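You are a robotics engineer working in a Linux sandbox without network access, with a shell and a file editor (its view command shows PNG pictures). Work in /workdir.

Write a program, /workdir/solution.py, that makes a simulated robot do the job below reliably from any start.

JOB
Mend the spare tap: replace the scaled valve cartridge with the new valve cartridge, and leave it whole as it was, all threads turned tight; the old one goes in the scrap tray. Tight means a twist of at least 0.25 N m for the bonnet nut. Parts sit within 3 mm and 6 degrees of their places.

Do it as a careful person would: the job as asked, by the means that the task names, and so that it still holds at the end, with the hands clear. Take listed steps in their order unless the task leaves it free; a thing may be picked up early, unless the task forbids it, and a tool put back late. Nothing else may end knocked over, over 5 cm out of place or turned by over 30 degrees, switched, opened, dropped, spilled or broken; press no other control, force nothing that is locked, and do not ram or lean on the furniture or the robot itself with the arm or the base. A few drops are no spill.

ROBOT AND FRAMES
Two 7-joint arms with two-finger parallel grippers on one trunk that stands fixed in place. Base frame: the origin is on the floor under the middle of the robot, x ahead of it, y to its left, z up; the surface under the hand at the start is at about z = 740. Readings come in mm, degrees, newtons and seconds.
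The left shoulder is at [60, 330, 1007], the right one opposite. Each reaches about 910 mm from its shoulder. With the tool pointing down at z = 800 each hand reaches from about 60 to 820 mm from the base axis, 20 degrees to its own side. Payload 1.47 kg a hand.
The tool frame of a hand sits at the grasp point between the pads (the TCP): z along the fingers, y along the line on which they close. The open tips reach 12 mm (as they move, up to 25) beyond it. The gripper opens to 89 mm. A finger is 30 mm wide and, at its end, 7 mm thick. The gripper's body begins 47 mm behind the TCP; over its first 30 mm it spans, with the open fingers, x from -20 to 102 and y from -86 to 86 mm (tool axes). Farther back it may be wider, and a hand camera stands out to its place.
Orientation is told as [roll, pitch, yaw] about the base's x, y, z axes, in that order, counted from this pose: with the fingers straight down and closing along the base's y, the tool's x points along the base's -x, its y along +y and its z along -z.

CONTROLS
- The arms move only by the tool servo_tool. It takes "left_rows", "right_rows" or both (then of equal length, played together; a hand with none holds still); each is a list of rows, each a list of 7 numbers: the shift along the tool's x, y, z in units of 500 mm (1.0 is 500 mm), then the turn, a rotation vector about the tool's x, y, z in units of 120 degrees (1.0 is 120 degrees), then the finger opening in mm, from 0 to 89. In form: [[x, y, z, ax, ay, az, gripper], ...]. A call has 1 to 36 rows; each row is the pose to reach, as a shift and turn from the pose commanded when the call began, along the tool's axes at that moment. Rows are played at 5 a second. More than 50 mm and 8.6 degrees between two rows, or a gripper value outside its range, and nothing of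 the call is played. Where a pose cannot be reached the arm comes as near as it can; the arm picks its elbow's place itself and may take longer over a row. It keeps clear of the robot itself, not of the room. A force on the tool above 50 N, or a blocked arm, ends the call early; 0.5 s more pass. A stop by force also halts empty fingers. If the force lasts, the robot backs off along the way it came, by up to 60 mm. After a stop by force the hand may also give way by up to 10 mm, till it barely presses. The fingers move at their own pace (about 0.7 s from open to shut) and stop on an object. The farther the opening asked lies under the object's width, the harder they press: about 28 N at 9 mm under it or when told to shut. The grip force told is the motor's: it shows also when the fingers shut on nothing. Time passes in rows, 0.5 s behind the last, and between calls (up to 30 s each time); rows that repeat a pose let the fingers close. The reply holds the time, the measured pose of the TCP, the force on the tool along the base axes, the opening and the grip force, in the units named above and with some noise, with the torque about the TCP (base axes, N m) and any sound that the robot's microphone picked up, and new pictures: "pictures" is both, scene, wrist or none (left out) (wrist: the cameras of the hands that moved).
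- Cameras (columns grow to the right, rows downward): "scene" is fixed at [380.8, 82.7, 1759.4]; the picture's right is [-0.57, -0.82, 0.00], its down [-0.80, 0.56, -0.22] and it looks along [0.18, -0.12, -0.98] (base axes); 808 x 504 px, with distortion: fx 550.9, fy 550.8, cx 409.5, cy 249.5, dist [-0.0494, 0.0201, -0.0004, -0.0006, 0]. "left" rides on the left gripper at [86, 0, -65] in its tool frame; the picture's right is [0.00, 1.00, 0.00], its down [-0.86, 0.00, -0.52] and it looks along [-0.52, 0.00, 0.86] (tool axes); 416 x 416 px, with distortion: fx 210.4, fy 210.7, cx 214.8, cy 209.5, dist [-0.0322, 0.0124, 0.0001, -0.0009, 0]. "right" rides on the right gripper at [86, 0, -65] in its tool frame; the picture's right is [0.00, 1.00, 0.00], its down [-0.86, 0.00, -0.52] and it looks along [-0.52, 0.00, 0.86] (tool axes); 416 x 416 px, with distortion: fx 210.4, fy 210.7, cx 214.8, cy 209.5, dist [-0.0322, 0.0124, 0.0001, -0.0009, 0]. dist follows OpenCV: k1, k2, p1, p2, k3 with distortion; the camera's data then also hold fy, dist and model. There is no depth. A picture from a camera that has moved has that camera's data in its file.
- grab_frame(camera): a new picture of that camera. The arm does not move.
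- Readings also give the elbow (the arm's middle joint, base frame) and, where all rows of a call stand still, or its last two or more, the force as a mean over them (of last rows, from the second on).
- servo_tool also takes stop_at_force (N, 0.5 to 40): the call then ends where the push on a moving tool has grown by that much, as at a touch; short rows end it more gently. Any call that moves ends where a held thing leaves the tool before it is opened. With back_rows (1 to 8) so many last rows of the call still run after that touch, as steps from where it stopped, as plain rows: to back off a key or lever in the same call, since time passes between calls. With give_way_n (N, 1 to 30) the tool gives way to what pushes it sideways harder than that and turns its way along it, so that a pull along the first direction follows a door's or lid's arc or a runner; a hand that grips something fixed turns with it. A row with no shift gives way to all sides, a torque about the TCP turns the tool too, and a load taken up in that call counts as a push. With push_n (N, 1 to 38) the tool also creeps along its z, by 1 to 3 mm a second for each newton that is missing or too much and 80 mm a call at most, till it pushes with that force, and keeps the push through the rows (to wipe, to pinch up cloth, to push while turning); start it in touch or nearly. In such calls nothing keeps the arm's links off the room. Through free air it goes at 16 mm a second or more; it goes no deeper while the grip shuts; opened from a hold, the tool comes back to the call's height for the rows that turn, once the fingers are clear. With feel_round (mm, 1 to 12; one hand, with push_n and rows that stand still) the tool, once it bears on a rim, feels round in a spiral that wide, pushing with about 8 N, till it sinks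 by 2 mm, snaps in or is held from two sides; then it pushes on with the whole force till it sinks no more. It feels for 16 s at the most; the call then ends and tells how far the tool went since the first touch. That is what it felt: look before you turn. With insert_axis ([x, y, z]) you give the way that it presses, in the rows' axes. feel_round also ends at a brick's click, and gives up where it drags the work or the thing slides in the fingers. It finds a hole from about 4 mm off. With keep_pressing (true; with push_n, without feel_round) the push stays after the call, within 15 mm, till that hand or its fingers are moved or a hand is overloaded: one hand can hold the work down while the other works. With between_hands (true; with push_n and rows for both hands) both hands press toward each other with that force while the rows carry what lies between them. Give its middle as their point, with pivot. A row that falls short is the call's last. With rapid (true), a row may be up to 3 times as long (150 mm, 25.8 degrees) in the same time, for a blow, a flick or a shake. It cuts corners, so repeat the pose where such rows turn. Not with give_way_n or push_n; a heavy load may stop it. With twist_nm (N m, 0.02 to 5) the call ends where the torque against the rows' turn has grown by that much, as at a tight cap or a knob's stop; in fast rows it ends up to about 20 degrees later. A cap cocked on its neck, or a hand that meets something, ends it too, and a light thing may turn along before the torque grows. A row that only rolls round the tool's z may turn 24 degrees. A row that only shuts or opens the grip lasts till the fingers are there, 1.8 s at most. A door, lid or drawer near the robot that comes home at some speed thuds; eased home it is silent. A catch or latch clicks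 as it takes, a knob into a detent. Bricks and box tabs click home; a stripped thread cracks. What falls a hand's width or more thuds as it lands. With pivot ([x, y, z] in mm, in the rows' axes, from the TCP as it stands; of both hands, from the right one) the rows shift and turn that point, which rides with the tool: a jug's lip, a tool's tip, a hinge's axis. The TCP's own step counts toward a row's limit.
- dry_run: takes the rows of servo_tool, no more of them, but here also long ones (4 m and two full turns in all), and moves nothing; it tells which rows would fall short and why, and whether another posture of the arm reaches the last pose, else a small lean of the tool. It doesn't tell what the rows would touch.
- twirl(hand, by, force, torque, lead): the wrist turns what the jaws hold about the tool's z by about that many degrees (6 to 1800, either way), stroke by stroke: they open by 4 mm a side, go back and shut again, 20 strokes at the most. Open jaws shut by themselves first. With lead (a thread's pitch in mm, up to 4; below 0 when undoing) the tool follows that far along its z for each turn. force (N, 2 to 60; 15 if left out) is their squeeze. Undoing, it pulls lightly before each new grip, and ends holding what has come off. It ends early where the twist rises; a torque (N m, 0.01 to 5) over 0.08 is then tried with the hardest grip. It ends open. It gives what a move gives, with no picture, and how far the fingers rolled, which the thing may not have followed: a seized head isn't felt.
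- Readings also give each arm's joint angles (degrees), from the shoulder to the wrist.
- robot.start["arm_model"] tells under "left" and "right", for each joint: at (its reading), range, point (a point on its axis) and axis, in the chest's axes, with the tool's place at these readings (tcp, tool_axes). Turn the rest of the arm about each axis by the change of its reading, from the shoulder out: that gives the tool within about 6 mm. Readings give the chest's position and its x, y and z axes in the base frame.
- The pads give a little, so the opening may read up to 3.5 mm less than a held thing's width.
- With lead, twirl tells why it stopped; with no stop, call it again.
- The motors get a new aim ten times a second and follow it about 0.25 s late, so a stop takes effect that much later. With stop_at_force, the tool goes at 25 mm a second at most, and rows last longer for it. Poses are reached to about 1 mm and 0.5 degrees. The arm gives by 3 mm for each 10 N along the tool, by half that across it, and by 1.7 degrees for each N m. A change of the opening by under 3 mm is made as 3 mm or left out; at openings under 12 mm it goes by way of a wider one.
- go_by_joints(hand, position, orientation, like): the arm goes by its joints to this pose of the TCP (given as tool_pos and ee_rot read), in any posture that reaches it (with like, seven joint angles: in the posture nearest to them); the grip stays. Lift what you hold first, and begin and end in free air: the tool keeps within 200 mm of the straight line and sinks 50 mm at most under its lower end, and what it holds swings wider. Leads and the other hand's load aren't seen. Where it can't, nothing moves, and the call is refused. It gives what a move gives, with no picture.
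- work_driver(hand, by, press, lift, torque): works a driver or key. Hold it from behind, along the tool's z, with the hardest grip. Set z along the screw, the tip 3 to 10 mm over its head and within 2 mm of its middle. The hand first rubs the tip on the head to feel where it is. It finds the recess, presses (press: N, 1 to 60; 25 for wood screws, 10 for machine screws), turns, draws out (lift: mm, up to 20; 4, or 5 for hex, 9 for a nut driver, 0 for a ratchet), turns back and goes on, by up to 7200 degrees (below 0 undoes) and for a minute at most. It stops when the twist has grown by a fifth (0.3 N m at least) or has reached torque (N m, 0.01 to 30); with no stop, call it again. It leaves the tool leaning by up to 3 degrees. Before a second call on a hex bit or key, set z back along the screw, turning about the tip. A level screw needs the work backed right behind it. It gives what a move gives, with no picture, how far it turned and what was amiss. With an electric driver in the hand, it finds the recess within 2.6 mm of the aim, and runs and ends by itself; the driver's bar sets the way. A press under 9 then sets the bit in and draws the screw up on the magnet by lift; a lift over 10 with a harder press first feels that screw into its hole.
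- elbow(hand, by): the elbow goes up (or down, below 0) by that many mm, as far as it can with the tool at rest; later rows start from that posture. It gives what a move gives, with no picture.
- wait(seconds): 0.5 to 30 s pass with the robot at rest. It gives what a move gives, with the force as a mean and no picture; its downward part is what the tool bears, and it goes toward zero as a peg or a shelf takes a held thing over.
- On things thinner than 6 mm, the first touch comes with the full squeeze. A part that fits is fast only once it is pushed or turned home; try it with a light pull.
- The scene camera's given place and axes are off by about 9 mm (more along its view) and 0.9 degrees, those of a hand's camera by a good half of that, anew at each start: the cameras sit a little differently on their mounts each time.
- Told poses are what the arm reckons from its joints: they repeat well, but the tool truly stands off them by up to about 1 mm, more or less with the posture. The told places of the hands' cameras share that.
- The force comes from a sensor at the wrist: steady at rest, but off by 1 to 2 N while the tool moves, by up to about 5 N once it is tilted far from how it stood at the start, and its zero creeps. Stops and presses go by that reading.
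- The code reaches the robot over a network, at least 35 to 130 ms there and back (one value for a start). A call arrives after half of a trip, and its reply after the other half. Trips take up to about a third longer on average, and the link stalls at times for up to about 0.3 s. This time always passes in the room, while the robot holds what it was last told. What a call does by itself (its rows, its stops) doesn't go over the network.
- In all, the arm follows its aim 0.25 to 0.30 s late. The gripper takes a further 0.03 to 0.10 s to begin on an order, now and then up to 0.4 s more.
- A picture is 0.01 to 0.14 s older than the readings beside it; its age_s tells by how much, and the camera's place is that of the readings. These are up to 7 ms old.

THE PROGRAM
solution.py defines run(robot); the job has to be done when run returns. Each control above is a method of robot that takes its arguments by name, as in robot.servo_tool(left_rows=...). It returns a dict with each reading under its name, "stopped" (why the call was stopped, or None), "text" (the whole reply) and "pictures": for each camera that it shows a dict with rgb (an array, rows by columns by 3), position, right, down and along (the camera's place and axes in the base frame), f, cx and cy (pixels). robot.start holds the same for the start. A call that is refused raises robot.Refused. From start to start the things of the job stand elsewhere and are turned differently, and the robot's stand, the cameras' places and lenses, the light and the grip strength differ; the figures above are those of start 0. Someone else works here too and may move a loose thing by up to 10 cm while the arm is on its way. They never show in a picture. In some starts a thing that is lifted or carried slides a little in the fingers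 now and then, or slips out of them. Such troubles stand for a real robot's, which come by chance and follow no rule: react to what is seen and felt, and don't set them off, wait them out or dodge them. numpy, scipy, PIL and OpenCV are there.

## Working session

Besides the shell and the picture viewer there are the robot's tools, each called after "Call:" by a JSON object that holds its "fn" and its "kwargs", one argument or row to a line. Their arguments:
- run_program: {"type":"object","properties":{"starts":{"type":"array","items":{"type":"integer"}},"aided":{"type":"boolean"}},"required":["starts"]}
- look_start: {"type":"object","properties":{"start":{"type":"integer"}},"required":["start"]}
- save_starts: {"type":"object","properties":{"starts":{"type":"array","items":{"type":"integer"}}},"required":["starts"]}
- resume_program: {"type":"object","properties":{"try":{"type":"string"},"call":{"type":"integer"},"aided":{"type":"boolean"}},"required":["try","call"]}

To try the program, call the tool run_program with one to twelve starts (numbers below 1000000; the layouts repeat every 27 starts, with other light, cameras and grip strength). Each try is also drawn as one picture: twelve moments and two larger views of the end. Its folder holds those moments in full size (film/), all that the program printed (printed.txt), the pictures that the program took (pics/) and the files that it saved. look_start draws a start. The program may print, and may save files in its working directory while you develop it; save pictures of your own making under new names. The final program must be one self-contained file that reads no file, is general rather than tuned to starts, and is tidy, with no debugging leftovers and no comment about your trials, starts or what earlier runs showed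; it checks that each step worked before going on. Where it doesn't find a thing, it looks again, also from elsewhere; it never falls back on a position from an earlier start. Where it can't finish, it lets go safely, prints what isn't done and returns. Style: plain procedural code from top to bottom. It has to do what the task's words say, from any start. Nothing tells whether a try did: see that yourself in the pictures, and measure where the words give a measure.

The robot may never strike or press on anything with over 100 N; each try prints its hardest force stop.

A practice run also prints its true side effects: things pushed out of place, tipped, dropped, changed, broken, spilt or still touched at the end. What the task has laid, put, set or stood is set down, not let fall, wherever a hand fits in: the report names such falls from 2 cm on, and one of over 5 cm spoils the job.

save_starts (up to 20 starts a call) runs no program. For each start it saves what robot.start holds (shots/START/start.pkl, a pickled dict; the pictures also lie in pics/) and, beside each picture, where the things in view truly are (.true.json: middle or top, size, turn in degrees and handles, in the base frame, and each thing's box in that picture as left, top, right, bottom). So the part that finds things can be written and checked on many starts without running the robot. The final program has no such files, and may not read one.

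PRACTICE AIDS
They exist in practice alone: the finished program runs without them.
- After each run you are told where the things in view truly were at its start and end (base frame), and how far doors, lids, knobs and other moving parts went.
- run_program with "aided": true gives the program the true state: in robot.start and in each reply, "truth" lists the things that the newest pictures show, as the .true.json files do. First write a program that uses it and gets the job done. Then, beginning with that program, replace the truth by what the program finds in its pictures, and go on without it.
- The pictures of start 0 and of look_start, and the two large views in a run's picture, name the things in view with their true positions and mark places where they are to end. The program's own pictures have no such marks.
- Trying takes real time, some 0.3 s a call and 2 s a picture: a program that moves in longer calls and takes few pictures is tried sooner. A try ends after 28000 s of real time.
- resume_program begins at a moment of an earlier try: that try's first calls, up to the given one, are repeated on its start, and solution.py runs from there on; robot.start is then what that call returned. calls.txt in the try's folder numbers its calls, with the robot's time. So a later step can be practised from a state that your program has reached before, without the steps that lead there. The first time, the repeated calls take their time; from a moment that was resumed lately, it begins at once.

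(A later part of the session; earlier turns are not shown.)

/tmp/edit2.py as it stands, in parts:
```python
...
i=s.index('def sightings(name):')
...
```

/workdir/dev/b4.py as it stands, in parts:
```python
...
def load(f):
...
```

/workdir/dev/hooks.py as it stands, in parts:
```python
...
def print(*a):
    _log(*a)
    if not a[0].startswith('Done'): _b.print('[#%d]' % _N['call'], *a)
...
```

```bash
cd /workdir/dev; cat p3_job.py
```

```text
# ---------------------------------------------------------------- picking up and setting down

def stands(name):
    return things[name][1][2, 2] > 0.9


def grip_point(name, yaw, tilt, shift):
    """Where to grip a loose part, by shift from its middle toward the yaw."""
    part, (middle, frame) = PARTS[name], things[name]
    lying = abs(frame[2, 2]) < 0.5
    rise = 0 if lying else part['hold'] * (1 if tilt == 0 else 0.45)
    fingers = FINGER_TIP * np.cos(np.radians(tilt)) + 15 * abs(np.sin(np.radians(tilt)))
    if tilt == TIPPING:
        shift -= max(0, 29 - (part['length'] / 2 if lying else part['radius']))
    return at_height(middle, max(middle[2] + rise, floor_at(middle) + fingers + 1)) + shift * toward(yaw)


def grip_width(name, frame, yaw):
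    """A part's width between the fingers: its length if they take it by its ends."""
    return PARTS[name]['length'] if abs(frame[:, 2] @ toward(yaw + 90)) > 0.7 else 2 * PARTS[name]['radius']


def choose_grip(hand, name, tilt, shifts):
    """The best (yaw, tilt, shift) at which this hand can take a loose part, if there is one."""
    middle, frame = things[name]
    liked = arm_bearing(hand, middle) + 180 if tilt else tap_yaw() + bearing(frame[:, 0]) * (name == 'head')
    if abs(frame[2, 2]) > 0.5:
        yaws = liked + np.arange(0, 360, 15)
    else:
        yaws = bearing(frame[:, 2]) + np.array([180] if tilt == TIPPING else [180, 0, 90, 270])
    balls, options = obstacles(skip=name), []
    for yaw, shift in itertools.product(yaws, shifts):
        way = grip_point(name, yaw, tilt, shift) + np.outer([0, 15, 35, LIFT], UP)
        gap = clearance(way, yaw, tilt, hand_boxes(grip_width(name, frame, yaw) + SLACK), balls).min()
        reached = spare_reach(hand, way, yaw, tilt).min() > 0 and 25 < wrist_turn(hand, middle, yaw) < 335
        failed = any(apart(place, middle) < 10 and abs(toward(yaw) @ toward(angle)) > 0.9
                     for place, angle in state['missed'])
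        if gap > 0 and reached and in_bounds(way[0], yaw, tilt) and not failed:
            cost = abs((yaw - liked + 180) % 360 - 180) + 5 * abs(shift) - 20 * min(gap, 15)
            options.append((cost + 200 * abs(frame[:, 2] @ toward(yaw + 90)), (yaw, tilt, shift)))
    return min(options, default=(0, None))[1]


def recheck(hand, name, span):
    """Looks at a loose part once more and notes where it is; gives how far off it was.

    A close neighbour may hide some of the part or be taken for it.
    """
    view, (before, frame) = look(hand), things[name]
    on_end = abs(frame[2, 2]) > 0.5
    least = SEEN[name] * (1.8 if name == 'head' and stands(name) else 0.85)
    if len(parts_near(before, 85)) > 1:
        span, least = min(span, 10), 0.7 * least
    score, middle, frame = fit([view], name, before, frame, [span, span, 0], 0 if on_end else 15)
    if score < least:
        missing[name] = things.pop(name)[0]
        raise Setback(f'the {LABELS[name]} is not where it was')
    things[name] = middle, frame
    if name == 'nut' and on_end and height(hand) > middle[2] + 50 and abs(pose(hand)[2]) < 5:
        flipped = fit([view], name, middle, frame @ turned([0, 1, 0], 180), [6, 6, 0])
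        if flipped[0] > score + 0.04:
            things[name] = flipped[1:]
            raise Setback('the bonnet nut stands the other way up')
    return apart(before, middle)


def take_hold(hand, name, middle, frame):
    """Shuts the fingers on a part and tells whether they hold it."""
    state['tare'], opening = force(hand), state['opening'][hand]
    set_opening(hand, 0)
    width, tool = readings[hand + '_width'], hand_frame(hand)
    if not -4 < width - grip_width(name, frame, pose(hand)[1]) < 2:
        set_opening(hand, opening)
        return False
    held[hand] = name, tool.T @ (middle - pose(hand)[0]) * [1, 0, 1], tool.T @ frame, width
    return True


def pick(hand, name, tilt, shifts=(0, 9, -9)):
    """Takes a loose part with this tilt; tells whether this hand has a way to do so."""
    for _ in range(3):
        grip = choose_grip(hand, name, tilt, shifts)
        if grip is None:
            return False
        yaw = grip[0]
        set_opening(hand, grip_width(name, things[name][1], yaw) + SLACK)
        travel(hand, grip_point(name, *grip) + LIFT * UP, yaw, tilt)
        if recheck(hand, name, 40 if stands(name) else 12) < 6:
            break
    point = grip_point(name, *grip)
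    move(hand, point + LIFT * UP, yaw, tilt, within=1.5)
    lower(hand, point[2])
    blocked = height(hand) > point[2] + 6
    if not blocked and stands(name):
        recheck(hand, name, 6)
    if blocked or not take_hold(hand, name, *things[name]):
        missing[name] = things.pop(name)[0]
        state['missed'].append((missing[name], yaw))
        raise Setback(f'the fingers missed the {LABELS[name]}')
    del things[name]
    nudge(hand, LIFT * UP)
    return True


def release_point(hand, spots, yaw, tilt):
    """Where the tool is when the part that it holds rests on these spots."""
    name, offset, frame, _ = held[hand]
    tool = tool_frame(yaw, tilt)
    steep = abs((tool @ frame)[2, 2])
    rise = steep * PARTS[name]['length'] / 2 + np.sqrt(abs(1 - steep ** 2)) * PARTS[name]['radius']
    return spots + rise * UP - tool @ offset


def set_down(hand, spot, yaw, tilt):
    """Lowers the held part till it touches. An early touch counts when it comes alike twice: the part hangs low."""
    name, offset, frame, width = held[hand]
    point = release_point(hand, spot, yaw, tilt)
    travel(hand, point + LIFT * UP, yaw, tilt)
    lower(hand, point[2] - 10)
    early, before = height(hand) - point[2], state['early']
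    state['early'] = early
    if early > 18 and abs(early - before) > 5:
        state['taken'].append((spot, 60))
        raise Setback(f'the {LABELS[name]} touches down too soon')
    tool = tool_frame(yaw, tilt)
    things[name] = at_height(pose(hand)[0] + tool @ offset, (point + tool @ offset)[2]), tool @ frame
    del held[hand]
    fallen.discard(name)
    set_opening(hand, width + SLACK)
    nudge(hand, LIFT * UP)
    if 0.2 < abs(things[name][1][2, 2]) < 0.98:
        missing[name] = things.pop(name)[0]
    else:
        recheck(hand, name, 12)


def park(hand, tilt, next_hand):
    """Sets the held part down on a free spot, on the mat if possible, that next_hand reaches too."""
    name = held[hand][0]
    spots, on_mat, on_bare = state['bench']
    upright = (tool_frame(0, tilt) @ held[hand][2])[2, 2] > 0.9
    usable = (on_bare > 35) & (spare_reach(next_hand, spots + 120 * UP, 0, 0) > 15)
    for spot, radius in state['taken']:
        usable &= np.linalg.norm(spots - spot, axis=1) > radius
    spots, on_mat, on_bare = spots[usable], on_mat[usable], on_bare[usable]
    boxes, balls = hand_boxes(held[hand][3] + SLACK), obstacles()
    room = (np.linalg.norm((balls[:, :3] - spots[:, None])[..., :2], axis=2) - balls[:, 3]).min(1)
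    from_hand, *from_shoulders = (np.linalg.norm((spots - point)[:, :2], axis=1)
                                  for point in (pose(hand)[0], *SHOULDERS.values()))
    lacks = (60 - on_mat, 80 - on_bare, (90 if upright else 130) - room, 430 - np.minimum(*from_shoulders))
    plain = from_hand / 2 + np.array([4, 4, 3, 2]) @ np.maximum(lacks, 0)
    if upright and tilt < 50:
        yaws = pose(hand)[1] + np.array([0, 30, -30, 60, -60, 90, -90])
    else:
        endwise = abs(held[hand][2][1, 2]) > 0.7
        yaws = arm_bearing(hand, BENCH) + np.array([180, 155, 205] if endwise else [90, 270, 115, 245])
    options = []
    for index, yaw in enumerate(yaws):
        points = release_point(hand, spots, yaw, tilt)
        gap = np.minimum(*(clearance(points + z * UP, yaw, tilt, boxes, balls) for z in (0, LIFT)))
        turn = (yaw - bearing((points - SHOULDERS[hand]).T)) % 360
        good = (gap > 12) & (spare_reach(hand, points + LIFT * UP, yaw, tilt) > 10) & (abs(turn - 180) < 145)
        costs = plain + 10 * index + 4 * np.maximum(35 - gap, 0)
        options += [(cost, tuple(spot), yaw) for cost, spot in zip(costs[good], spots[good])]
    if not options:
        raise Failure(f'there is no free spot for the {LABELS[name]}')
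    _, spot, yaw = min(options)
    set_down(hand, np.array(spot), yaw, tilt)


def shift_part(name, next_hand):
    """Moves a loose part to a roomy spot; tells whether a hand could take it.

    A part that doesn't stand is tipped toward upright on the way, unless it may be leaning on a rim.
    """
    tilts = [0, 30, 45, -25, 60]
    if name != 'old' and not stands(name):
        tilts.insert(len(tilts) if len(floors_near(things[name][0], 28)) > 1 else 0, TIPPING)
    for tilt, hand in itertools.product(tilts, (next_hand, OTHER[next_hand])):
        place = at_height(things[name][0], TABLE)
        if pick(hand, name, tilt):
            if tilt != TIPPING:
                state['taken'].append((place, 60))
            park(hand, 60 if tilt == TIPPING else tilt, next_hand)
            return True
    return False


def bring_within_reach(name, next_hand):
    """Moves a loose part to where next_hand can take it, after the neighbours that hem it in."""
    if shift_part(name, next_hand):
        return
    state['taken'].append((at_height(things[name][0], TABLE), 130))
    for other in parts_near(things[name][0], 120):
        if other not in (name, 'old') and shift_part(other, next_hand) and shift_part(name, next_hand):
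            return
    raise Failure(f'no hand can take the {LABELS[name]} where it lies')


def fetch(hand, name):
    """Takes a loose part upright into this hand."""
    for _ in range(7):
        if name in missing:
            locate(name)
        if stands(name) and pick(hand, name, 0, shifts=[0]):
            return
        bring_within_reach(name, hand)
    raise Failure(f'the {LABELS[name]} could not be stood up')


# ---------------------------------------------------------------- work on the tap

def worker():
    """The hand that works on the tap: the same as before, unless only the other one reaches it."""
    own, other = (spare_reach(hand, tap_point(), 0, 0) for hand in (state['worker'], OTHER[state['worker']]))
    if own < 0 and other > own + 10:
        state['worker'] = OTHER[state['worker']]
    return state['worker']


def over_tap(hand, x=0.0, y=0.0):
    """A point high enough, as far as the arm reaches, for a part that hangs low to pass over the tap."""
    z = next((z for z in (HOVER + 30, HOVER + 15) if spare_reach(hand, tap_point(z=z), 0, 0) > 0), HOVER)
    return tap_point(x, y, z)


def check_hold(hand, view):
    """Measures how far the held part has slid in the fingers."""
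    name, offset, frame, width = held[hand]
    point, tool = pose(hand)[0], hand_frame(hand)
    score, middle, _ = fit([view], name, point + tool @ (offset + 10 * UP), tool @ frame, [0, 0, 24], axes=tool)
    if score > SEEN[name]:
        held[hand] = name, tool.T @ (middle - point), frame, width
    if score < SEEN[name] or abs(held[hand][1][2] - PARTS[name]['hold']) > 8:
        raise Setback(f'the {LABELS[name]} has shifted in the fingers')


def see_tap(hand):
    """Notes where the tap is now; gives the picture and how far its spout has gone."""
    view, before = look(hand), tap_point(80)
    if hand in held:
        check_hold(hand, view)
    middle, frame = things['plate']
    found = fit([view], 'plate', middle, frame, [60, 60, 0], 12)
    if found[0] < SEEN['plate']:
        found = fit([view], 'plate', middle, frame, [130, 130, 0], 60)
    if found[0] < SEEN['plate']:
        missing['plate'] = middle
        raise Setback('the tap is not where it was')
    things['plate'] = found[1:]
    return view, apart(before, tap_point(80))


def visit_tap(hand):
    """Brings the hand over the tap's axis, from the side away from the spout; gives its picture."""
    for _ in range(3):
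        travel(hand, over_tap(hand, *STAND_OFF), tap_yaw())
        if see_tap(hand)[1] < 40:
            break
    if worker() != hand:
        raise Setback(f'the tap is out of the {hand} hand\'s reach')
    for _ in range(3):
        move(hand, over_tap(hand), tap_yaw())
        view, moved = see_tap(hand)
        if moved < 8:
            return view
    raise Setback('the tap does not stay in place')


def leave_tap(hand):
    nudge(hand, UP * (over_tap(hand)[2] - height(hand)))
    move(hand, over_tap(hand, *STAND_OFF), tap_yaw())


def learn_axis(view):
    """Takes the tap's axis, counted from its plate, from the middle of the head."""
    score, middle, _ = fit([view], 'head', tap_point(z=PARTS['head']['seat']), np.eye(3), [8, 8, 0])
    if score > 2 * SEEN['head']:
        state['axis'] = things['plate'][1].T @ (middle - things['plate'][0]) * [1, 1, 0]


def stroke_ends(hand):
    """The least and greatest yaw at which the hand is clear of the spout and of the wrist's stops."""
    arm, turn = arm_bearing(hand, tap_point()), wrist_turn(hand, tap_point(), tap_yaw())
    return arm + max(turn - 52, 25), arm + min(turn + 52, 335)


def stroke(hand, start, end, pace, **options):
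    """Lets go of the nut, goes to the yaw start, grips it again and turns it to end, following the thread."""
    (point, yaw, _), frame = pose(hand), hand_frame(hand)
    back = np.linspace(0, start - yaw, 7)
    rows = [(point, frame @ turned(UP, -angle), 52) for angle in (*back, back[-1])]
    play(hand, rows + [(*rows[-1][:2], 0)])
    (point, yaw, _), frame = pose(hand), hand_frame(hand)
    angles = np.linspace(0, end - yaw, 2 + int(abs(end - yaw) / pace))
    rows = [(point + UP * angle * PITCH / 360, frame @ turned(UP, -angle), 0) for angle in angles[1:]]
    reply = play(hand, rows, **options)
    return abs(pose(hand)[1] - yaw), reply['stopped']


def unscrew(hand):
    """Turns the nut until a light pull lifts it."""
    low, high = stroke_ends(hand)
    for count in range(int(2200 / (high - low))):
        stroke(hand, low, high, 20 if count else 7)
        yield_sideways(hand)
        before = height(hand)
        nudge(hand, 4 * UP)
        if height(hand) > before + 2.5 and force(hand)[2] - state['tare'][2] > -3.5:
            return
        nudge(hand, -4 * UP)
    raise Setback('the bonnet nut does not come off')


def pull(hand):
    """Pulls straight up, a little harder at each step, until the part comes free."""
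    start = height(hand)
    for _ in range(30):
        yield_sideways(hand, 2)
        load = state['tare'][2] - force(hand)[2]
        if height(hand) > start + 6 and load < 4:
            return
        if load > 40 or height(hand) > start + 26:
            break
    nudge(hand, UP * (start - height(hand) - load / 2), stop_at_force=40)
    raise Setback('the part does not come off the tap')


def extract(name):
    """Takes a part off the tap and carries it clear; gives the hand."""
    hand, part = worker(), PARTS[name]
    set_opening(hand, part['opening'])
    view = visit_tap(hand)
    if name == 'head':
        learn_axis(view)
    move(hand, tap_point(), tap_yaw(), within=0.7)
    lower(hand, part['seat'] + part['hold'])
    if not take_hold(hand, name, tap_point(z=part['seat']), np.eye(3)):
        mounted.remove(name)
        missing[name] = tap_point()
        raise Setback(f'the {LABELS[name]} is not on the tap')
    load = held.pop(hand)
    if name == 'nut':
        unscrew(hand)
    pull(hand)
    held[hand] = (name, part['hold'] * UP, *load[2:])
    mounted.remove(name)
    leave_tap(hand)
    return hand


def feel_down(hand, z, near):
    """Lowers the held part toward z, feeling for the way where it meets a rim; tells whether it got near."""
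    lower(hand, z - 3)
    for _ in range(3):
        before = height(hand)
        if before < z + near:
            break
        nudge(hand, np.zeros(3), push_n=9, feel_round=4)
        lower(hand, z - 3)
        if height(hand) > before - 1:
            break
    return height(hand) < z + near + 3


def lower_onto_tap(hand):
    """Lowers the held part into its place; if it sticks, the aim is shifted along the camera's line of sight."""
    name, offset = held[hand][:2]
    part = PARTS[name]
    for shift in (0, 3, -3):
        seated = tap_point(shift, 0, part['seat']) - tool_frame(tap_yaw()) @ offset
        move(hand, at_height(seated, HOVER), tap_yaw(), within=0.6)
        state['tare'] = force(hand)
        if feel_down(hand, seated[2], part['engaged']):
            del held[hand]
            mounted.add(name)
            return
    raise Setback(f'the {LABELS[name]} does not go into its place')


def press_home(hand, name):
    """Presses a part down with the shut fingertips and checks that it is at its seat."""
    part = PARTS[name]
    home = part['seat'] + part['length'] / 2 + FINGER_TIP
    set_opening(hand, part['opening'])
    move(hand, tap_point(z=home + part['engaged'] + 7), tap_yaw(), within=1)
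    set_opening(hand, 0)
    state['tare'] = force(hand)
    lower(hand, home - 4)
    snapped = False
    for _ in range(20):
        snapped = 'snap' in yield_sideways(hand, -2.5)['text'] or snapped
        push = force(hand)[2] - state['tare'][2]
        if push > 36 or push > 12 and (snapped or name == 'new') and height(hand) < home + 2:
            break
    if abs(height(hand) - home) > 2.5:
        raise Setback(f'the {LABELS[name]} does not go home')
    nudge(hand, UP * push / 2)


def screw_tight(hand):
    """Runs the nut down its thread, then turns on in small steps until four readings show it tight."""
    low, high = stroke_ends(hand)
    set_opening(hand, 52)
    nudge(hand, UP * (PARTS['nut']['seat'] + PARTS['nut']['hold'] + 3 * PITCH - height(hand)))
    zero, total, stops, tight = readings[hand + '_moment'][2], 0.0, 0, 0
    while total < 1900 and stops < 5 and tight < 4:
        near = total + high - low > 950
        angle, stopped = stroke(hand, high, low, 4 if near else 12, twist_nm=0.15 if near else 0.25)
        total, stops = total + angle, stops + bool(stopped)
        for _ in range(24 if stopped else 0):
            if tight == 4 or pose(hand)[1] < low - 6:
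                break
            nudge(hand, np.zeros(3), -1.5)
            tight += readings[hand + '_moment'][2] - zero > TIGHT
        if tight < 4:
            yield_sideways(hand)
    if tight < 2 or total < 800:
        raise Setback('the bonnet nut does not run down its thread and get tight')


# ---------------------------------------------------------------- the job

def scrap_pose(hand, tilts):
    """A spot in the tray with the yaw and tilt at which this hand reaches it, if it does."""
    middle = at_height(things['tray'][0], OBLONGS['tray']['floor'])
    arm = arm_bearing(hand, middle)
    boxes, balls = hand_boxes(PARTS['old']['length'] + SLACK), obstacles(skip='old')
    for tilt, nearer, turn in itertools.product(tilts, (0, 20), (180, 210, 150, 240, 120, 270, 90)):
        spot, yaw = middle - nearer * toward(arm), arm + turn
        way = spot + np.outer([35, 110], UP)
        if spare_reach(hand, way, yaw, tilt).min() > 5 and clearance(way, yaw, tilt, boxes, balls).min() > 3:
            return spot, yaw, tilt
    return None


def put_in_tray(hand, tilts):
    for _ in range(3):
        place = scrap_pose(hand, tilts)
        if place is None:
            raise Setback(f'the scrap tray is out of the {hand} hand\'s reach')
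        travel(hand, place[0] + 110 * UP, *place[1:])
        view, before = look(hand), things['tray'][0]
        found = fit([view], 'tray', *things['tray'], [40, 40, 0], 10)
        if found[0] < 0.8 * SEEN['tray']:
            found = search(view, 'tray', before, 160)
        if found[0] < 0.8 * SEEN['tray']:
            break
        things['tray'] = found[1:]
        if apart(before, found[1]) < 35 and scrap_pose(hand, tilts):
            return set_down(hand, *scrap_pose(hand, tilts))
    missing['tray'] = things['tray'][0]
    raise Setback('the scrap tray is not where it was')


def take_off(name):
    """Takes a part off the tap and sets it aside; the old cartridge goes straight to the tray if in reach."""
    if name not in mounted:
        return locate(name) if name in missing else None
    hand = extract(name)
    if name == 'old' and scrap_pose(hand, (0,)):
        put_in_tray(hand, (0,))
    else:
        park(hand, 0, 'left' if name == 'old' else hand)


def scrap(name):
    """Sets the old cartridge down in the tray; one that has fallen in is picked up and set down again."""
    for _ in range(5):
        if name in missing:
            locate(name)
        inside = lies_in('tray', things[name][0])
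        if inside and name not in fallen:
            return
        hand = min(HOMES, key=lambda each: apart(SHOULDERS[each], things['tray'][0]))
        place = scrap_pose(hand, (0, 30, 45, 55))
        if place is None:
            raise Failure('no hand reaches the scrap tray')
        if any(pick(hand, name, tilt) for tilt in ([place[2]] if stands(name) else [0, place[2]])):
            put_in_tray(hand, (place[2], 45, 55))
        elif inside:
            return
        else:
            bring_within_reach(name, hand)
    raise Failure('the old cartridge does not stay in the scrap tray')


def put_on(name):
    hand = worker()
    if name in mounted:
        extract(name)
    else:
        fetch(hand, name)
    visit_tap(hand)
    lower_onto_tap(hand)
    if name == 'nut':
        screw_tight(hand)
    else:
        press_home(hand, name)
    set_opening(hand, PARTS[name]['opening'] if name == 'nut' else 0)
    leave_tap(hand)


def let_go():
    """Lifts the working hand clear and sets down what it holds, standing or lying flat."""
    hand = state['busy']
    if hand is None:
        return
    if hand not in held and readings[hand + '_grasp_force'] > 5:
        set_opening(hand, min(89, readings[hand + '_width'] + 20))
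    if 'plate' in things and apart(pose(hand)[0], tap_point()) < 20 and height(hand) < HOVER + 40:
        leave_tap(hand)
    elif height(hand) < TABLE + 100:
        nudge(hand, UP * (TABLE + 110 - height(hand)))
    if hand in held:
        steepness = {tilt: abs(tool_frame(0, tilt) @ held[hand][2])[2, 2] for tilt in (0, 30, 45, 60, -25)}
        park(hand, next((tilt for tilt, steep in steepness.items() if not 0.04 < steep < 0.999), 0), hand)


def persist(step, name):
    """Does a step, and again after each setback."""
    for attempt in range(8):
        try:
            if attempt:
                let_go()
            if 'plate' in missing:
                find_tap()
            if 'tray' in missing:
                find_on_bench('tray')
            return step(name)
        except (Setback, state['robot'].Refused) as setback:
            print(f'Setback: {setback}.')
    raise Failure('it went wrong too often')


def survey(_):
    """Brings both hands to their places, calibrates their cameras and finds the things of the job."""
    for hand in HOMES:
        rise(hand)
    for hand in sorted(HOMES, key=lambda each: -abs(pose(each)[0][1])):
        take_home_posture(hand)
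    views = [look('scene')] + [calibrate(hand) for hand in HOMES]
    state['first view'] = views[0]
    map_bench(views)
    find_tap(views)
    find_on_bench('tray', views)
    find_on_bench('new', views)
    state['places'] = {name: things[name][0] for name in ('plate', 'tray', 'new')}


def run(robot):
    for record in (readings, state, things, held, mounted, fallen, missing):
        record.clear()
    readings.update(robot.start)
    mounted.update(('head', 'nut', 'old'))
    state.update(robot=robot, busy=None, worker='right', axis=-PLATE_MIDDLE, taken=[], missed=[],
                 early=0.0, tare=np.zeros(3), opening={hand: min(89, readings[hand + '_width']) for hand in HOMES},
                 lens={hand: CAMERA_PLACE for hand in HOMES}, places={'bench': BENCH})
    todo = [('find the tap, the scrap tray and the new cartridge', survey, None),
            ('pull the tap head off', take_off, 'head'),
            ('unscrew the bonnet nut', take_off, 'nut'),
            ('pull the old cartridge out', take_off, 'old'),
            ('put the old cartridge in the scrap tray', scrap, 'old'),
            ('put the new cartridge in', put_on, 'new'),
            ('screw the bonnet nut on tight', put_on, 'nut'),
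            ('press the tap head on', put_on, 'head')]
    try:
        while todo:
            persist(*todo[0][1:])
            print(f'Done: {todo.pop(0)[0]}.')
    except Failure as failure:
        print(f'Stopped: {failure}. Not done: ' + '; '.join(step[0] for step in todo) + '.')
    for _ in range(3):
        try:
            let_go()
            for hand in HOMES:
                rest(hand)
            return
        except (Setback, Failure, robot.Refused) as trouble:
            print(f'While withdrawing: {trouble}.')
```

```bash
cd /workdir; cat dev/b4.py; cat dev/hooks.py; cat dev/hooks_survey.py; ls runs/055_start1000 runs/055_start1006; cat runs/055_start1006/printed.txt; cat runs/055_start1006/log.txt | head -30
```

```text
import sys,glob,json,pickle,re; sys.path.insert(0,'/workdir/dev')
import main as M
from main import *
from b3 import full
from multiprocessing import Pool
cv2.setNumThreads(1)
def load(f):
    d=pickle.load(open(f,'rb')); p=d['pic']; cam=d['camera']
    v=prepare(p,p['place'],p['axes'],fixed=cam=='scene')
    if cam!='scene':
        readings.update(d['r']); point,frame=pose(cam)[0],hand_frame(cam)
        for middle,half in hand_boxes(readings[cam+'_width'])[:3]:
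            corners=point+(middle+half*lattice(*[(-1,1)]*3).reshape(-1,3))@frame.T
            cv2.fillConvexPoly(v['unhidden'],cv2.convexHull(project(v,corners).astype(np.int32)),0)
        if 'calibrate' in f:
            sc,seen,_=fit([v],'pads',point,frame,[13,13,13],axes=frame)
            v['place']=point+frame@(CAMERA_PLACE-frame.T@(seen-point))
    return v
def one(f):
    s=int(re.search(r'start(\d+)',f).group(1)); T=full(s); v=load(f); t=T['spare tap']
    sc,m,F=search(v,'plate'); h=hw=0; e=dy=999
    if F is not None:
        h,hw=(fit([v],'head',at_height(m-G@PLATE_MIDDLE,827),np.eye(3),[8,8,0])[0] for G in (F,turned(UP,180)@F))
        e=apart(m,t['centre']); dy=(bearing(F[:,0])-t['yaw']+180)%360-180
    things['plate']=at_height(t['centre'],752),turned(UP,t['yaw'])
    st,mt,_=search(v,'tray'); et=apart(mt,T['scrap']['top']) if mt is not None else 999
    sn,mn,_=search(v,'new'); en=apart(mn,T['new valve cartridge']['centre']) if mn is not None else 999
    return f,sc,e,dy,h,hw,st,et,sn,en
if __name__=='__main__':
    for r in Pool(2).map(one,sys.argv[1:]):
        print(r[0][5:].replace('_survey','')[:34].ljust(34),'plate %.2f e%3.0f dy%4.0f head %.2f/%.2f | tray %.2f e%3.0f | new %.2f e%3.0f'%r[1:], 'OK' if r[1]>1 and r[4]>1 else '')


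# ================= development hooks
import pickle as _pk, time as _time, sys as _sys
np.set_printoptions(suppress=True, precision=1, linewidth=200)
_N = {'call': 0, 'pic': 0, 'truth': {}}
_NAMES = {'head': 'tap head', 'nut': 'bonnet nut', 'old': 'scaled valve cartridge', 'new': 'new valve cartridge', 'plate': 'spare tap', 'tray': 'scrap tray', 'spares': 'spares tray'}
import builtins as _b
_LOG = open('log.txt', 'w', buffering=1)
def _log(*a): _b.print(*a, file=_LOG)
def print(*a):
    _log(*a)
    if not a[0].startswith('Done'): _b.print('[#%d]' % _N['call'], *a)
_SKIP = ("left_", "right_", "left joints allow", "right joints allow", 'clock', 'chest', 'stops so far')
def _stack():
    f, o = _sys._getframe(2), []
    while f:
        n = f.f_code.co_name
        if f.f_globals is globals() and n[0] not in '_<' and n not in ('run', 'persist', 'play', 'call', 'look'): o.append(n)
        f = f.f_back
    return '/'.join(o[:3][::-1])
_call0 = call
def _call(control, **a):
    r = _call0(control, **a); _N['call'] += 1
    if control == 'grab_frame':
        _N['truth'] = {t['name']: t for t in r.get('truth') or []}
        return r
    h = a.get('hand') or ('left' if 'left_rows' in a else 'right')
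    x = ' | '.join(l for l in r['text'].split('\n') if not l.startswith(_SKIP))[:260]
    j = ' J' + ' '.join('%d' % v for v in r[h + '_joint angles']) if control != 'servo_tool' or 'travel' in _stack() else ''
    _log('#%d t%.0f %s %s' % (_N['call'], r['clock'], h[0], _stack()), *r[h + '_tool_pos'], '|', *r[h + '_ee_rot'], '|F', *r[h + '_contact_force'], '|M', *r[h + '_moment'], '|w', r[h + '_width'], r[h + '_grasp_force'], j, x)
    return r
call = _call
_look0 = look
def _look(camera):
    v = _look0(camera); _N['pic'] += 1; v['n'] = _N['pic']; v['truth'] = _N['truth']
    tag = _stack().replace('/', '-')
    keep = {k: v[k] for k in v if k not in ('logs', 'slopes', 'tint', 'likeness', 'truth', 'unhidden')}
    _pk.dump({'pic': keep, 'truth': _N['truth'], 'r': {k: x for k, x in readings.items() if k not in ('pictures', 'truth')}, 'things': dict(things), 'held': dict(held), 'axis': state['axis'], 'camera': camera, 'mounted': set(mounted)}, open('%03d_%s_%s.pkl' % (v['n'], camera, tag), 'wb'))
    return v
look = _look
_fit0 = fit
def _fit(views, name, *a, **k):
    s, m, F = _fit0(views, name, *a, **k); T = views[-1]['truth']; o = ''
    if 'search' in _stack() or 'study' in _stack(): return s, m, F
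    t = T.get(_NAMES.get(name))
    if t and name == 'plate':
        A = at_height(t['centre'], 0) + turned(UP, t['yaw']) @ [-30.3, -6.3, 0]
        o = 'axis err %s yaw err %.1f' % ((m + F @ state['axis'] - A)[:2], bearing(F[:, 0]) - t['yaw'])
    elif t: o = 'err %s truth tilt %s yaw %s' % (m - t['centre'], t['tilt'], t['yaw'])
    _log('   FIT pic%d %s %s %.2f' % (views[-1]['n'], _stack(), name, s), m, 'up %.1f head %.0f' % (F[2, 2], bearing(F[:, 2] if name in PARTS else F[:, 0])), o)
    return s, m, F
fit = _fit
_study0 = study
def _study(views, name, *a):
    s, m, F = _study0(views, name, *a); t = views[-1]['truth'].get(_NAMES[name])
    if F is not None: _log('   STUDY pic%d n%d %s %.2f' % (views[-1]['n'], len(views), name, s), m, 'up %.1f head %.0f' % (F[2, 2], bearing(F[:, 2])), 'err %s truth tilt %s yaw %s' % (m - t['centre'], t['tilt'], t['yaw']) if t else '')
    return s, m, F
study = _study

def _survey(_):
    for hand in HOMES:
        rise(hand)
    for hand in sorted(HOMES, key=lambda each: -abs(pose(each)[0][1])):
        take_home_posture(hand)
    for hand in HOMES:
        calibrate(hand)
    for view in overviews():
        pass
    raise Failure('end of the survey')
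survey = _survey
runs/055_start1000:
001_left_calibrate.pkl
002_right_calibrate.pkl
003_scene_overviews.pkl
004_right_overviews.pkl
005_right_overviews.pkl
006_left_overviews.pkl
calls.txt
film
film.png
log.txt
pics
printed.txt
solution.py

runs/055_start1006:
001_left_calibrate.pkl
002_left_calibrate.pkl
003_left_calibrate.pkl
calls.txt
film
film.png
log.txt
pics
printed.txt
solution.py
[#8] Stopped: the left camera does not show the fingers. Not done: find the tap, the scrap tray and the new cartridge; pull the tap head off; unscrew the bonnet nut; pull the old cartridge out; put the old cartridge in the scrap tray; put the new cartridge in; screw the bonnet nut on tight; press the tap head on.
#1 t1 l rise/nudge 390.5 26.2 1090.3 | 0.0 0.0 0.0 |F 0.2 0.2 -0.1 |M -0.03 0.04 -0.01 |w 88.8 0.1  
#2 t7 r take_home_posture 550.1 -450.3 1090.1 | -0.2 0.0 60.0 |F 0.1 0.3 0.0 |M -0.04 0.01 0.01 |w 88.8 0.0  J-10 5 -3 90 0 84 106 
#3 t12 l take_home_posture 549.7 450.8 1090.0 | -0.1 -0.2 -60.1 |F 0.3 0.3 -0.2 |M -0.04 0.04 -0.01 |w 88.8 0.1  J-9 5 -4 90 0 84 105 
   FIT pic1 calibrate pads 0.15 [ 557.   470.4 1091.6] up -1.0 head 120 
#5 t14 l calibrate/travel/move 550.4 449.1 1089.9 | 0.1 0.4 -89.8 |F 0.3 0.2 -0.3 |M -0.02 0.05 0.0 |w 88.8 0.0  J-10 5 -3 90 0 84 76 
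   FIT pic2 calibrate pads 0.07 [ 563.6  462.2 1102. ] up -1.0 head 90 
#7 t16 l calibrate/travel/move 550.1 450.0 1090.6 | 0.1 -0.1 -120.1 |F 0.3 0.3 -0.1 |M -0.05 0.06 -0.01 |w 88.8 0.0  J-11 5 -2 90 0 84 45 
   FIT pic3 calibrate pads 0.11 [ 548.9  434.1 1107. ] up -1.0 head 60 
Stopped: the left camera does not show the fingers. Not done: find the tap, the scrap tray and the new cartridge; pull the tap head off; unscrew the bonnet nut; pull the old cartridge out; put the old cartridge in the scrap tray; put the new cartridge in; screw the bonnet nut on tight; press the tap head on.
#9 t18 l rest/travel/move 549.3 450.2 1089.1 | 0.1 -0.2 -60.1 |F 0.3 0.4 -0.1 |M -0.05 0.05 -0.01 |w 88.8 0.1  J-8 5 -5 90 0 84 105 
#10 t19 l rest/take_home_posture 549.4 450.3 1090.4 | 0.1 -0.2 -60.2 |F 0.2 0.4 0.0 |M -0.07 0.05 -0.01 |w 88.8 0.0  J-8 5 -5 90 0 84 105 
```

```bash
cd /workdir; ls runs/055_start1006/pics; python3 - <<'EOF'
import pickle,glob,numpy as np,cv2
ims=[pickle.load(open(f,'rb'))['pic']['rgb'] for f in sorted(glob.glob('runs/055_start1006/*.pkl'))]+[pickle.load(open('runs/055_start1000/001_left_calibrate.pkl','rb'))['pic']['rgb']]
print([ (i.shape,i.mean()) for i in ims])
cv2.imwrite('/tmp/m.png',np.hstack(ims)[...,::-1])
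for f in sorted(glob.glob('runs/055_start1006/*.pkl'))[:1]+['runs/055_start1000/001_left_calibrate.pkl']:
    d=pickle.load(open(f,'rb'))['pic']; print({k:v for k,v in d.items() if k!='rgb'})
EOF
(OMP_NUM_THREADS=1 OPENBLAS_NUM_THREADS=1 python3 dev/b4.py $(ls runs/05[567]*/00[456]_*overviews*.pkl) > /tmp/b4.txt 2>&1 &) 
```

```text
000_left.json
000_left.png
000_right.json
000_right.png
000_scene.json
000_scene.png
006_left.json
006_left.png
008_left.json
008_left.png
010_left.json
010_left.png
[((416, 416, 3), np.float64(253.67803292961045)), ((416, 416, 3), np.float64(253.915695882643)), ((416, 416, 3), np.float64(253.96304664386093)), ((416, 416, 3), np.float64(128.42805989583334))]
{'position': array([ 507.1,  524.6, 1155.1]), 'right': array([ 8.670e-01,  4.983e-01, -8.000e-04]), 'down': array([ 0.4264, -0.7411,  0.5187]), 'along': array([ 0.2579, -0.45  , -0.855 ]), 'f': 210.4, 'cx': 214.8, 'cy': 209.5, 'fy': 210.7, 'dist': array([-0.0322,  0.0124,  0.0001, -0.0009,  0.    ]), 'model': 'radial', 'age_s': 0.041, 'place': array([ 506.66605894,  525.86519798, 1154.4982633 ]), 'axes': array([[ 0.86689847,  0.42658553,  0.25791092],
       [ 0.4984817 , -0.74004484, -0.45151791],
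       [-0.00174532,  0.51998406, -0.85418881]]), 'fixed': False, 'n': 1}
{'position': array([ 507.8,  524.2, 1155.3]), 'right': array([8.674e-01, 4.977e-01, 8.000e-04]), 'down': array([ 0.4257, -0.7428,  0.5168]), 'along': array([ 0.2578, -0.4479, -0.8561]), 'f': 210.4, 'cx': 214.8, 'cy': 209.5, 'fy': 210.7, 'dist': array([-0.0322,  0.0124,  0.0001, -0.0009,  0.    ]), 'model': 'radial', 'age_s': 0.104, 'place': array([ 506.88050806,  524.81318943, 1154.8       ]), 'axes': array([[ 0.86689675,  0.42670551,  0.25771816],
       [ 0.49848774, -0.74206362, -0.44818562],
       [ 0.        ,  0.517     , -0.856     ]]), 'fixed': False, 'n': 1}
```

View /tmp/m.png

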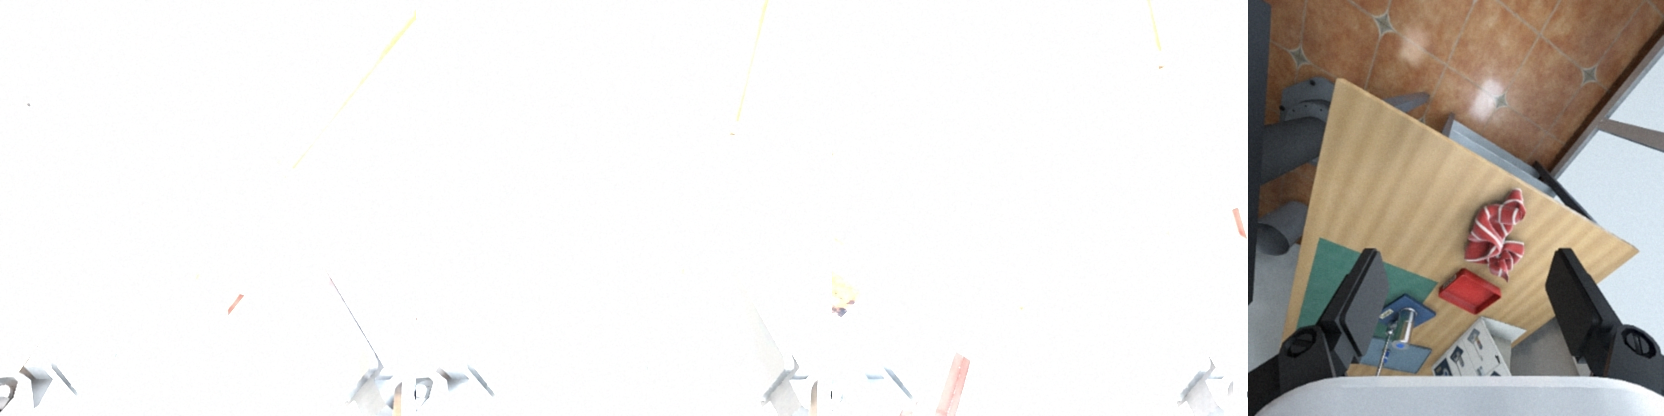

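```bash
cd /workdir; python3 - <<'EOF'
import glob,numpy as np,cv2
ims=[cv2.imread(f) for f in ['runs/055_start1006/pics/000_left.png','runs/055_start1006/pics/000_right.png','runs/055_start1006/pics/000_scene.png']]
ims2=[cv2.imread(f) for f in sorted(glob.glob('shots/1006/pics/*.png'))]
print(sorted(glob.glob('shots/1006/pics/*.png')))
def row(ims): return np.hstack([cv2.resize(i,(i.shape[1]*416//i.shape[0],416)) for i in ims])
cv2.imwrite('/tmp/m.png',np.vstack([row(ims),row(ims2)]))
# brightness stats over all saved pictures
import collections
rows=[]
for f in glob.glob('shots/*/pics/*.png')+glob.glob('runs/*/pics/000_*.png'):
    i=cv2.imread(f); rows.append((i.mean(),(i.min(2)>250).mean(),f))
rows.sort()
print(len(rows))
for r in rows[:8]+rows[-20:]: print('%.0f %.2f %s'%r)
EOF
cat runs/055_start1006/pics/000_left.json; cat runs/055_start1006/calls.txt
```

```text
['shots/1006/pics/000_left.png', 'shots/1006/pics/000_right.png', 'shots/1006/pics/000_scene.png']
879
74 0.00 runs/033_start204/pics/000_right.png
87 0.00 runs/032_start8/pics/000_right.png
87 0.00 runs/039_start8/pics/000_right.png
87 0.00 runs/040_start8/pics/000_right.png
87 0.00 shots/8/pics/000_right.png
87 0.00 runs/018_start8/pics/000_right.png
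89 0.00 shots/1053/pics/000_right.png
89 0.00 shots/1043/pics/000_left.png
148 0.01 runs/048_start328/pics/000_scene.png
149 0.00 runs/049_start337/pics/000_left.png
149 0.05 shots/1041/pics/000_scene.png
150 0.04 runs/031_start104/pics/000_scene.png
150 0.08 runs/021_start19/pics/000_scene.png
150 0.08 shots/19/pics/000_scene.png
153 0.05 runs/048_start329/pics/000_scene.png
153 0.05 runs/033_start201/pics/000_scene.png
155 0.05 runs/056_start1016/pics/000_scene.png
155 0.05 shots/1016/pics/000_scene.png
158 0.05 runs/042_start303/pics/000_scene.png
163 0.11 runs/003_start0/pics/000_left.png
163 0.11 runs/004_start0/pics/000_left.png
163 0.11 runs/014_start0/pics/000_left.png
163 0.11 runs/017_start0/pics/000_left.png
163 0.11 runs/032_start0/pics/000_left.png
163 0.11 shots/0/pics/000_left.png
167 0.09 shots/1057/pics/000_left.png
253 0.96 runs/055_start1006/pics/000_left.png
253 0.96 shots/1006/pics/000_left.png
{"position": [304.8, 24.6, 1139.5], "right": [-0.0008, 1.0, 0.0022], "down": [0.8557, -0.0005, 0.5174], "along": [0.5174, 0.0023, -0.8557], "f": 210.4, "cx": 214.8, "cy": 209.5, "fy": 210.7, "dist": [-0.0322, 0.0124, 0.0001, -0.0009, 0], "model": "radial", "age_s": 0.036}1 1.0 s servo_tool
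2 6.6 s go_by_joints
3 12.1 s go_by_joints
4 12.2 s grab_frame
5 13.9 s servo_tool
6 14.0 s grab_frame
7 15.7 s servo_tool
8 15.8 s grab_frame
9 18.2 s servo_tool
10 19.1 s go_by_joints
```

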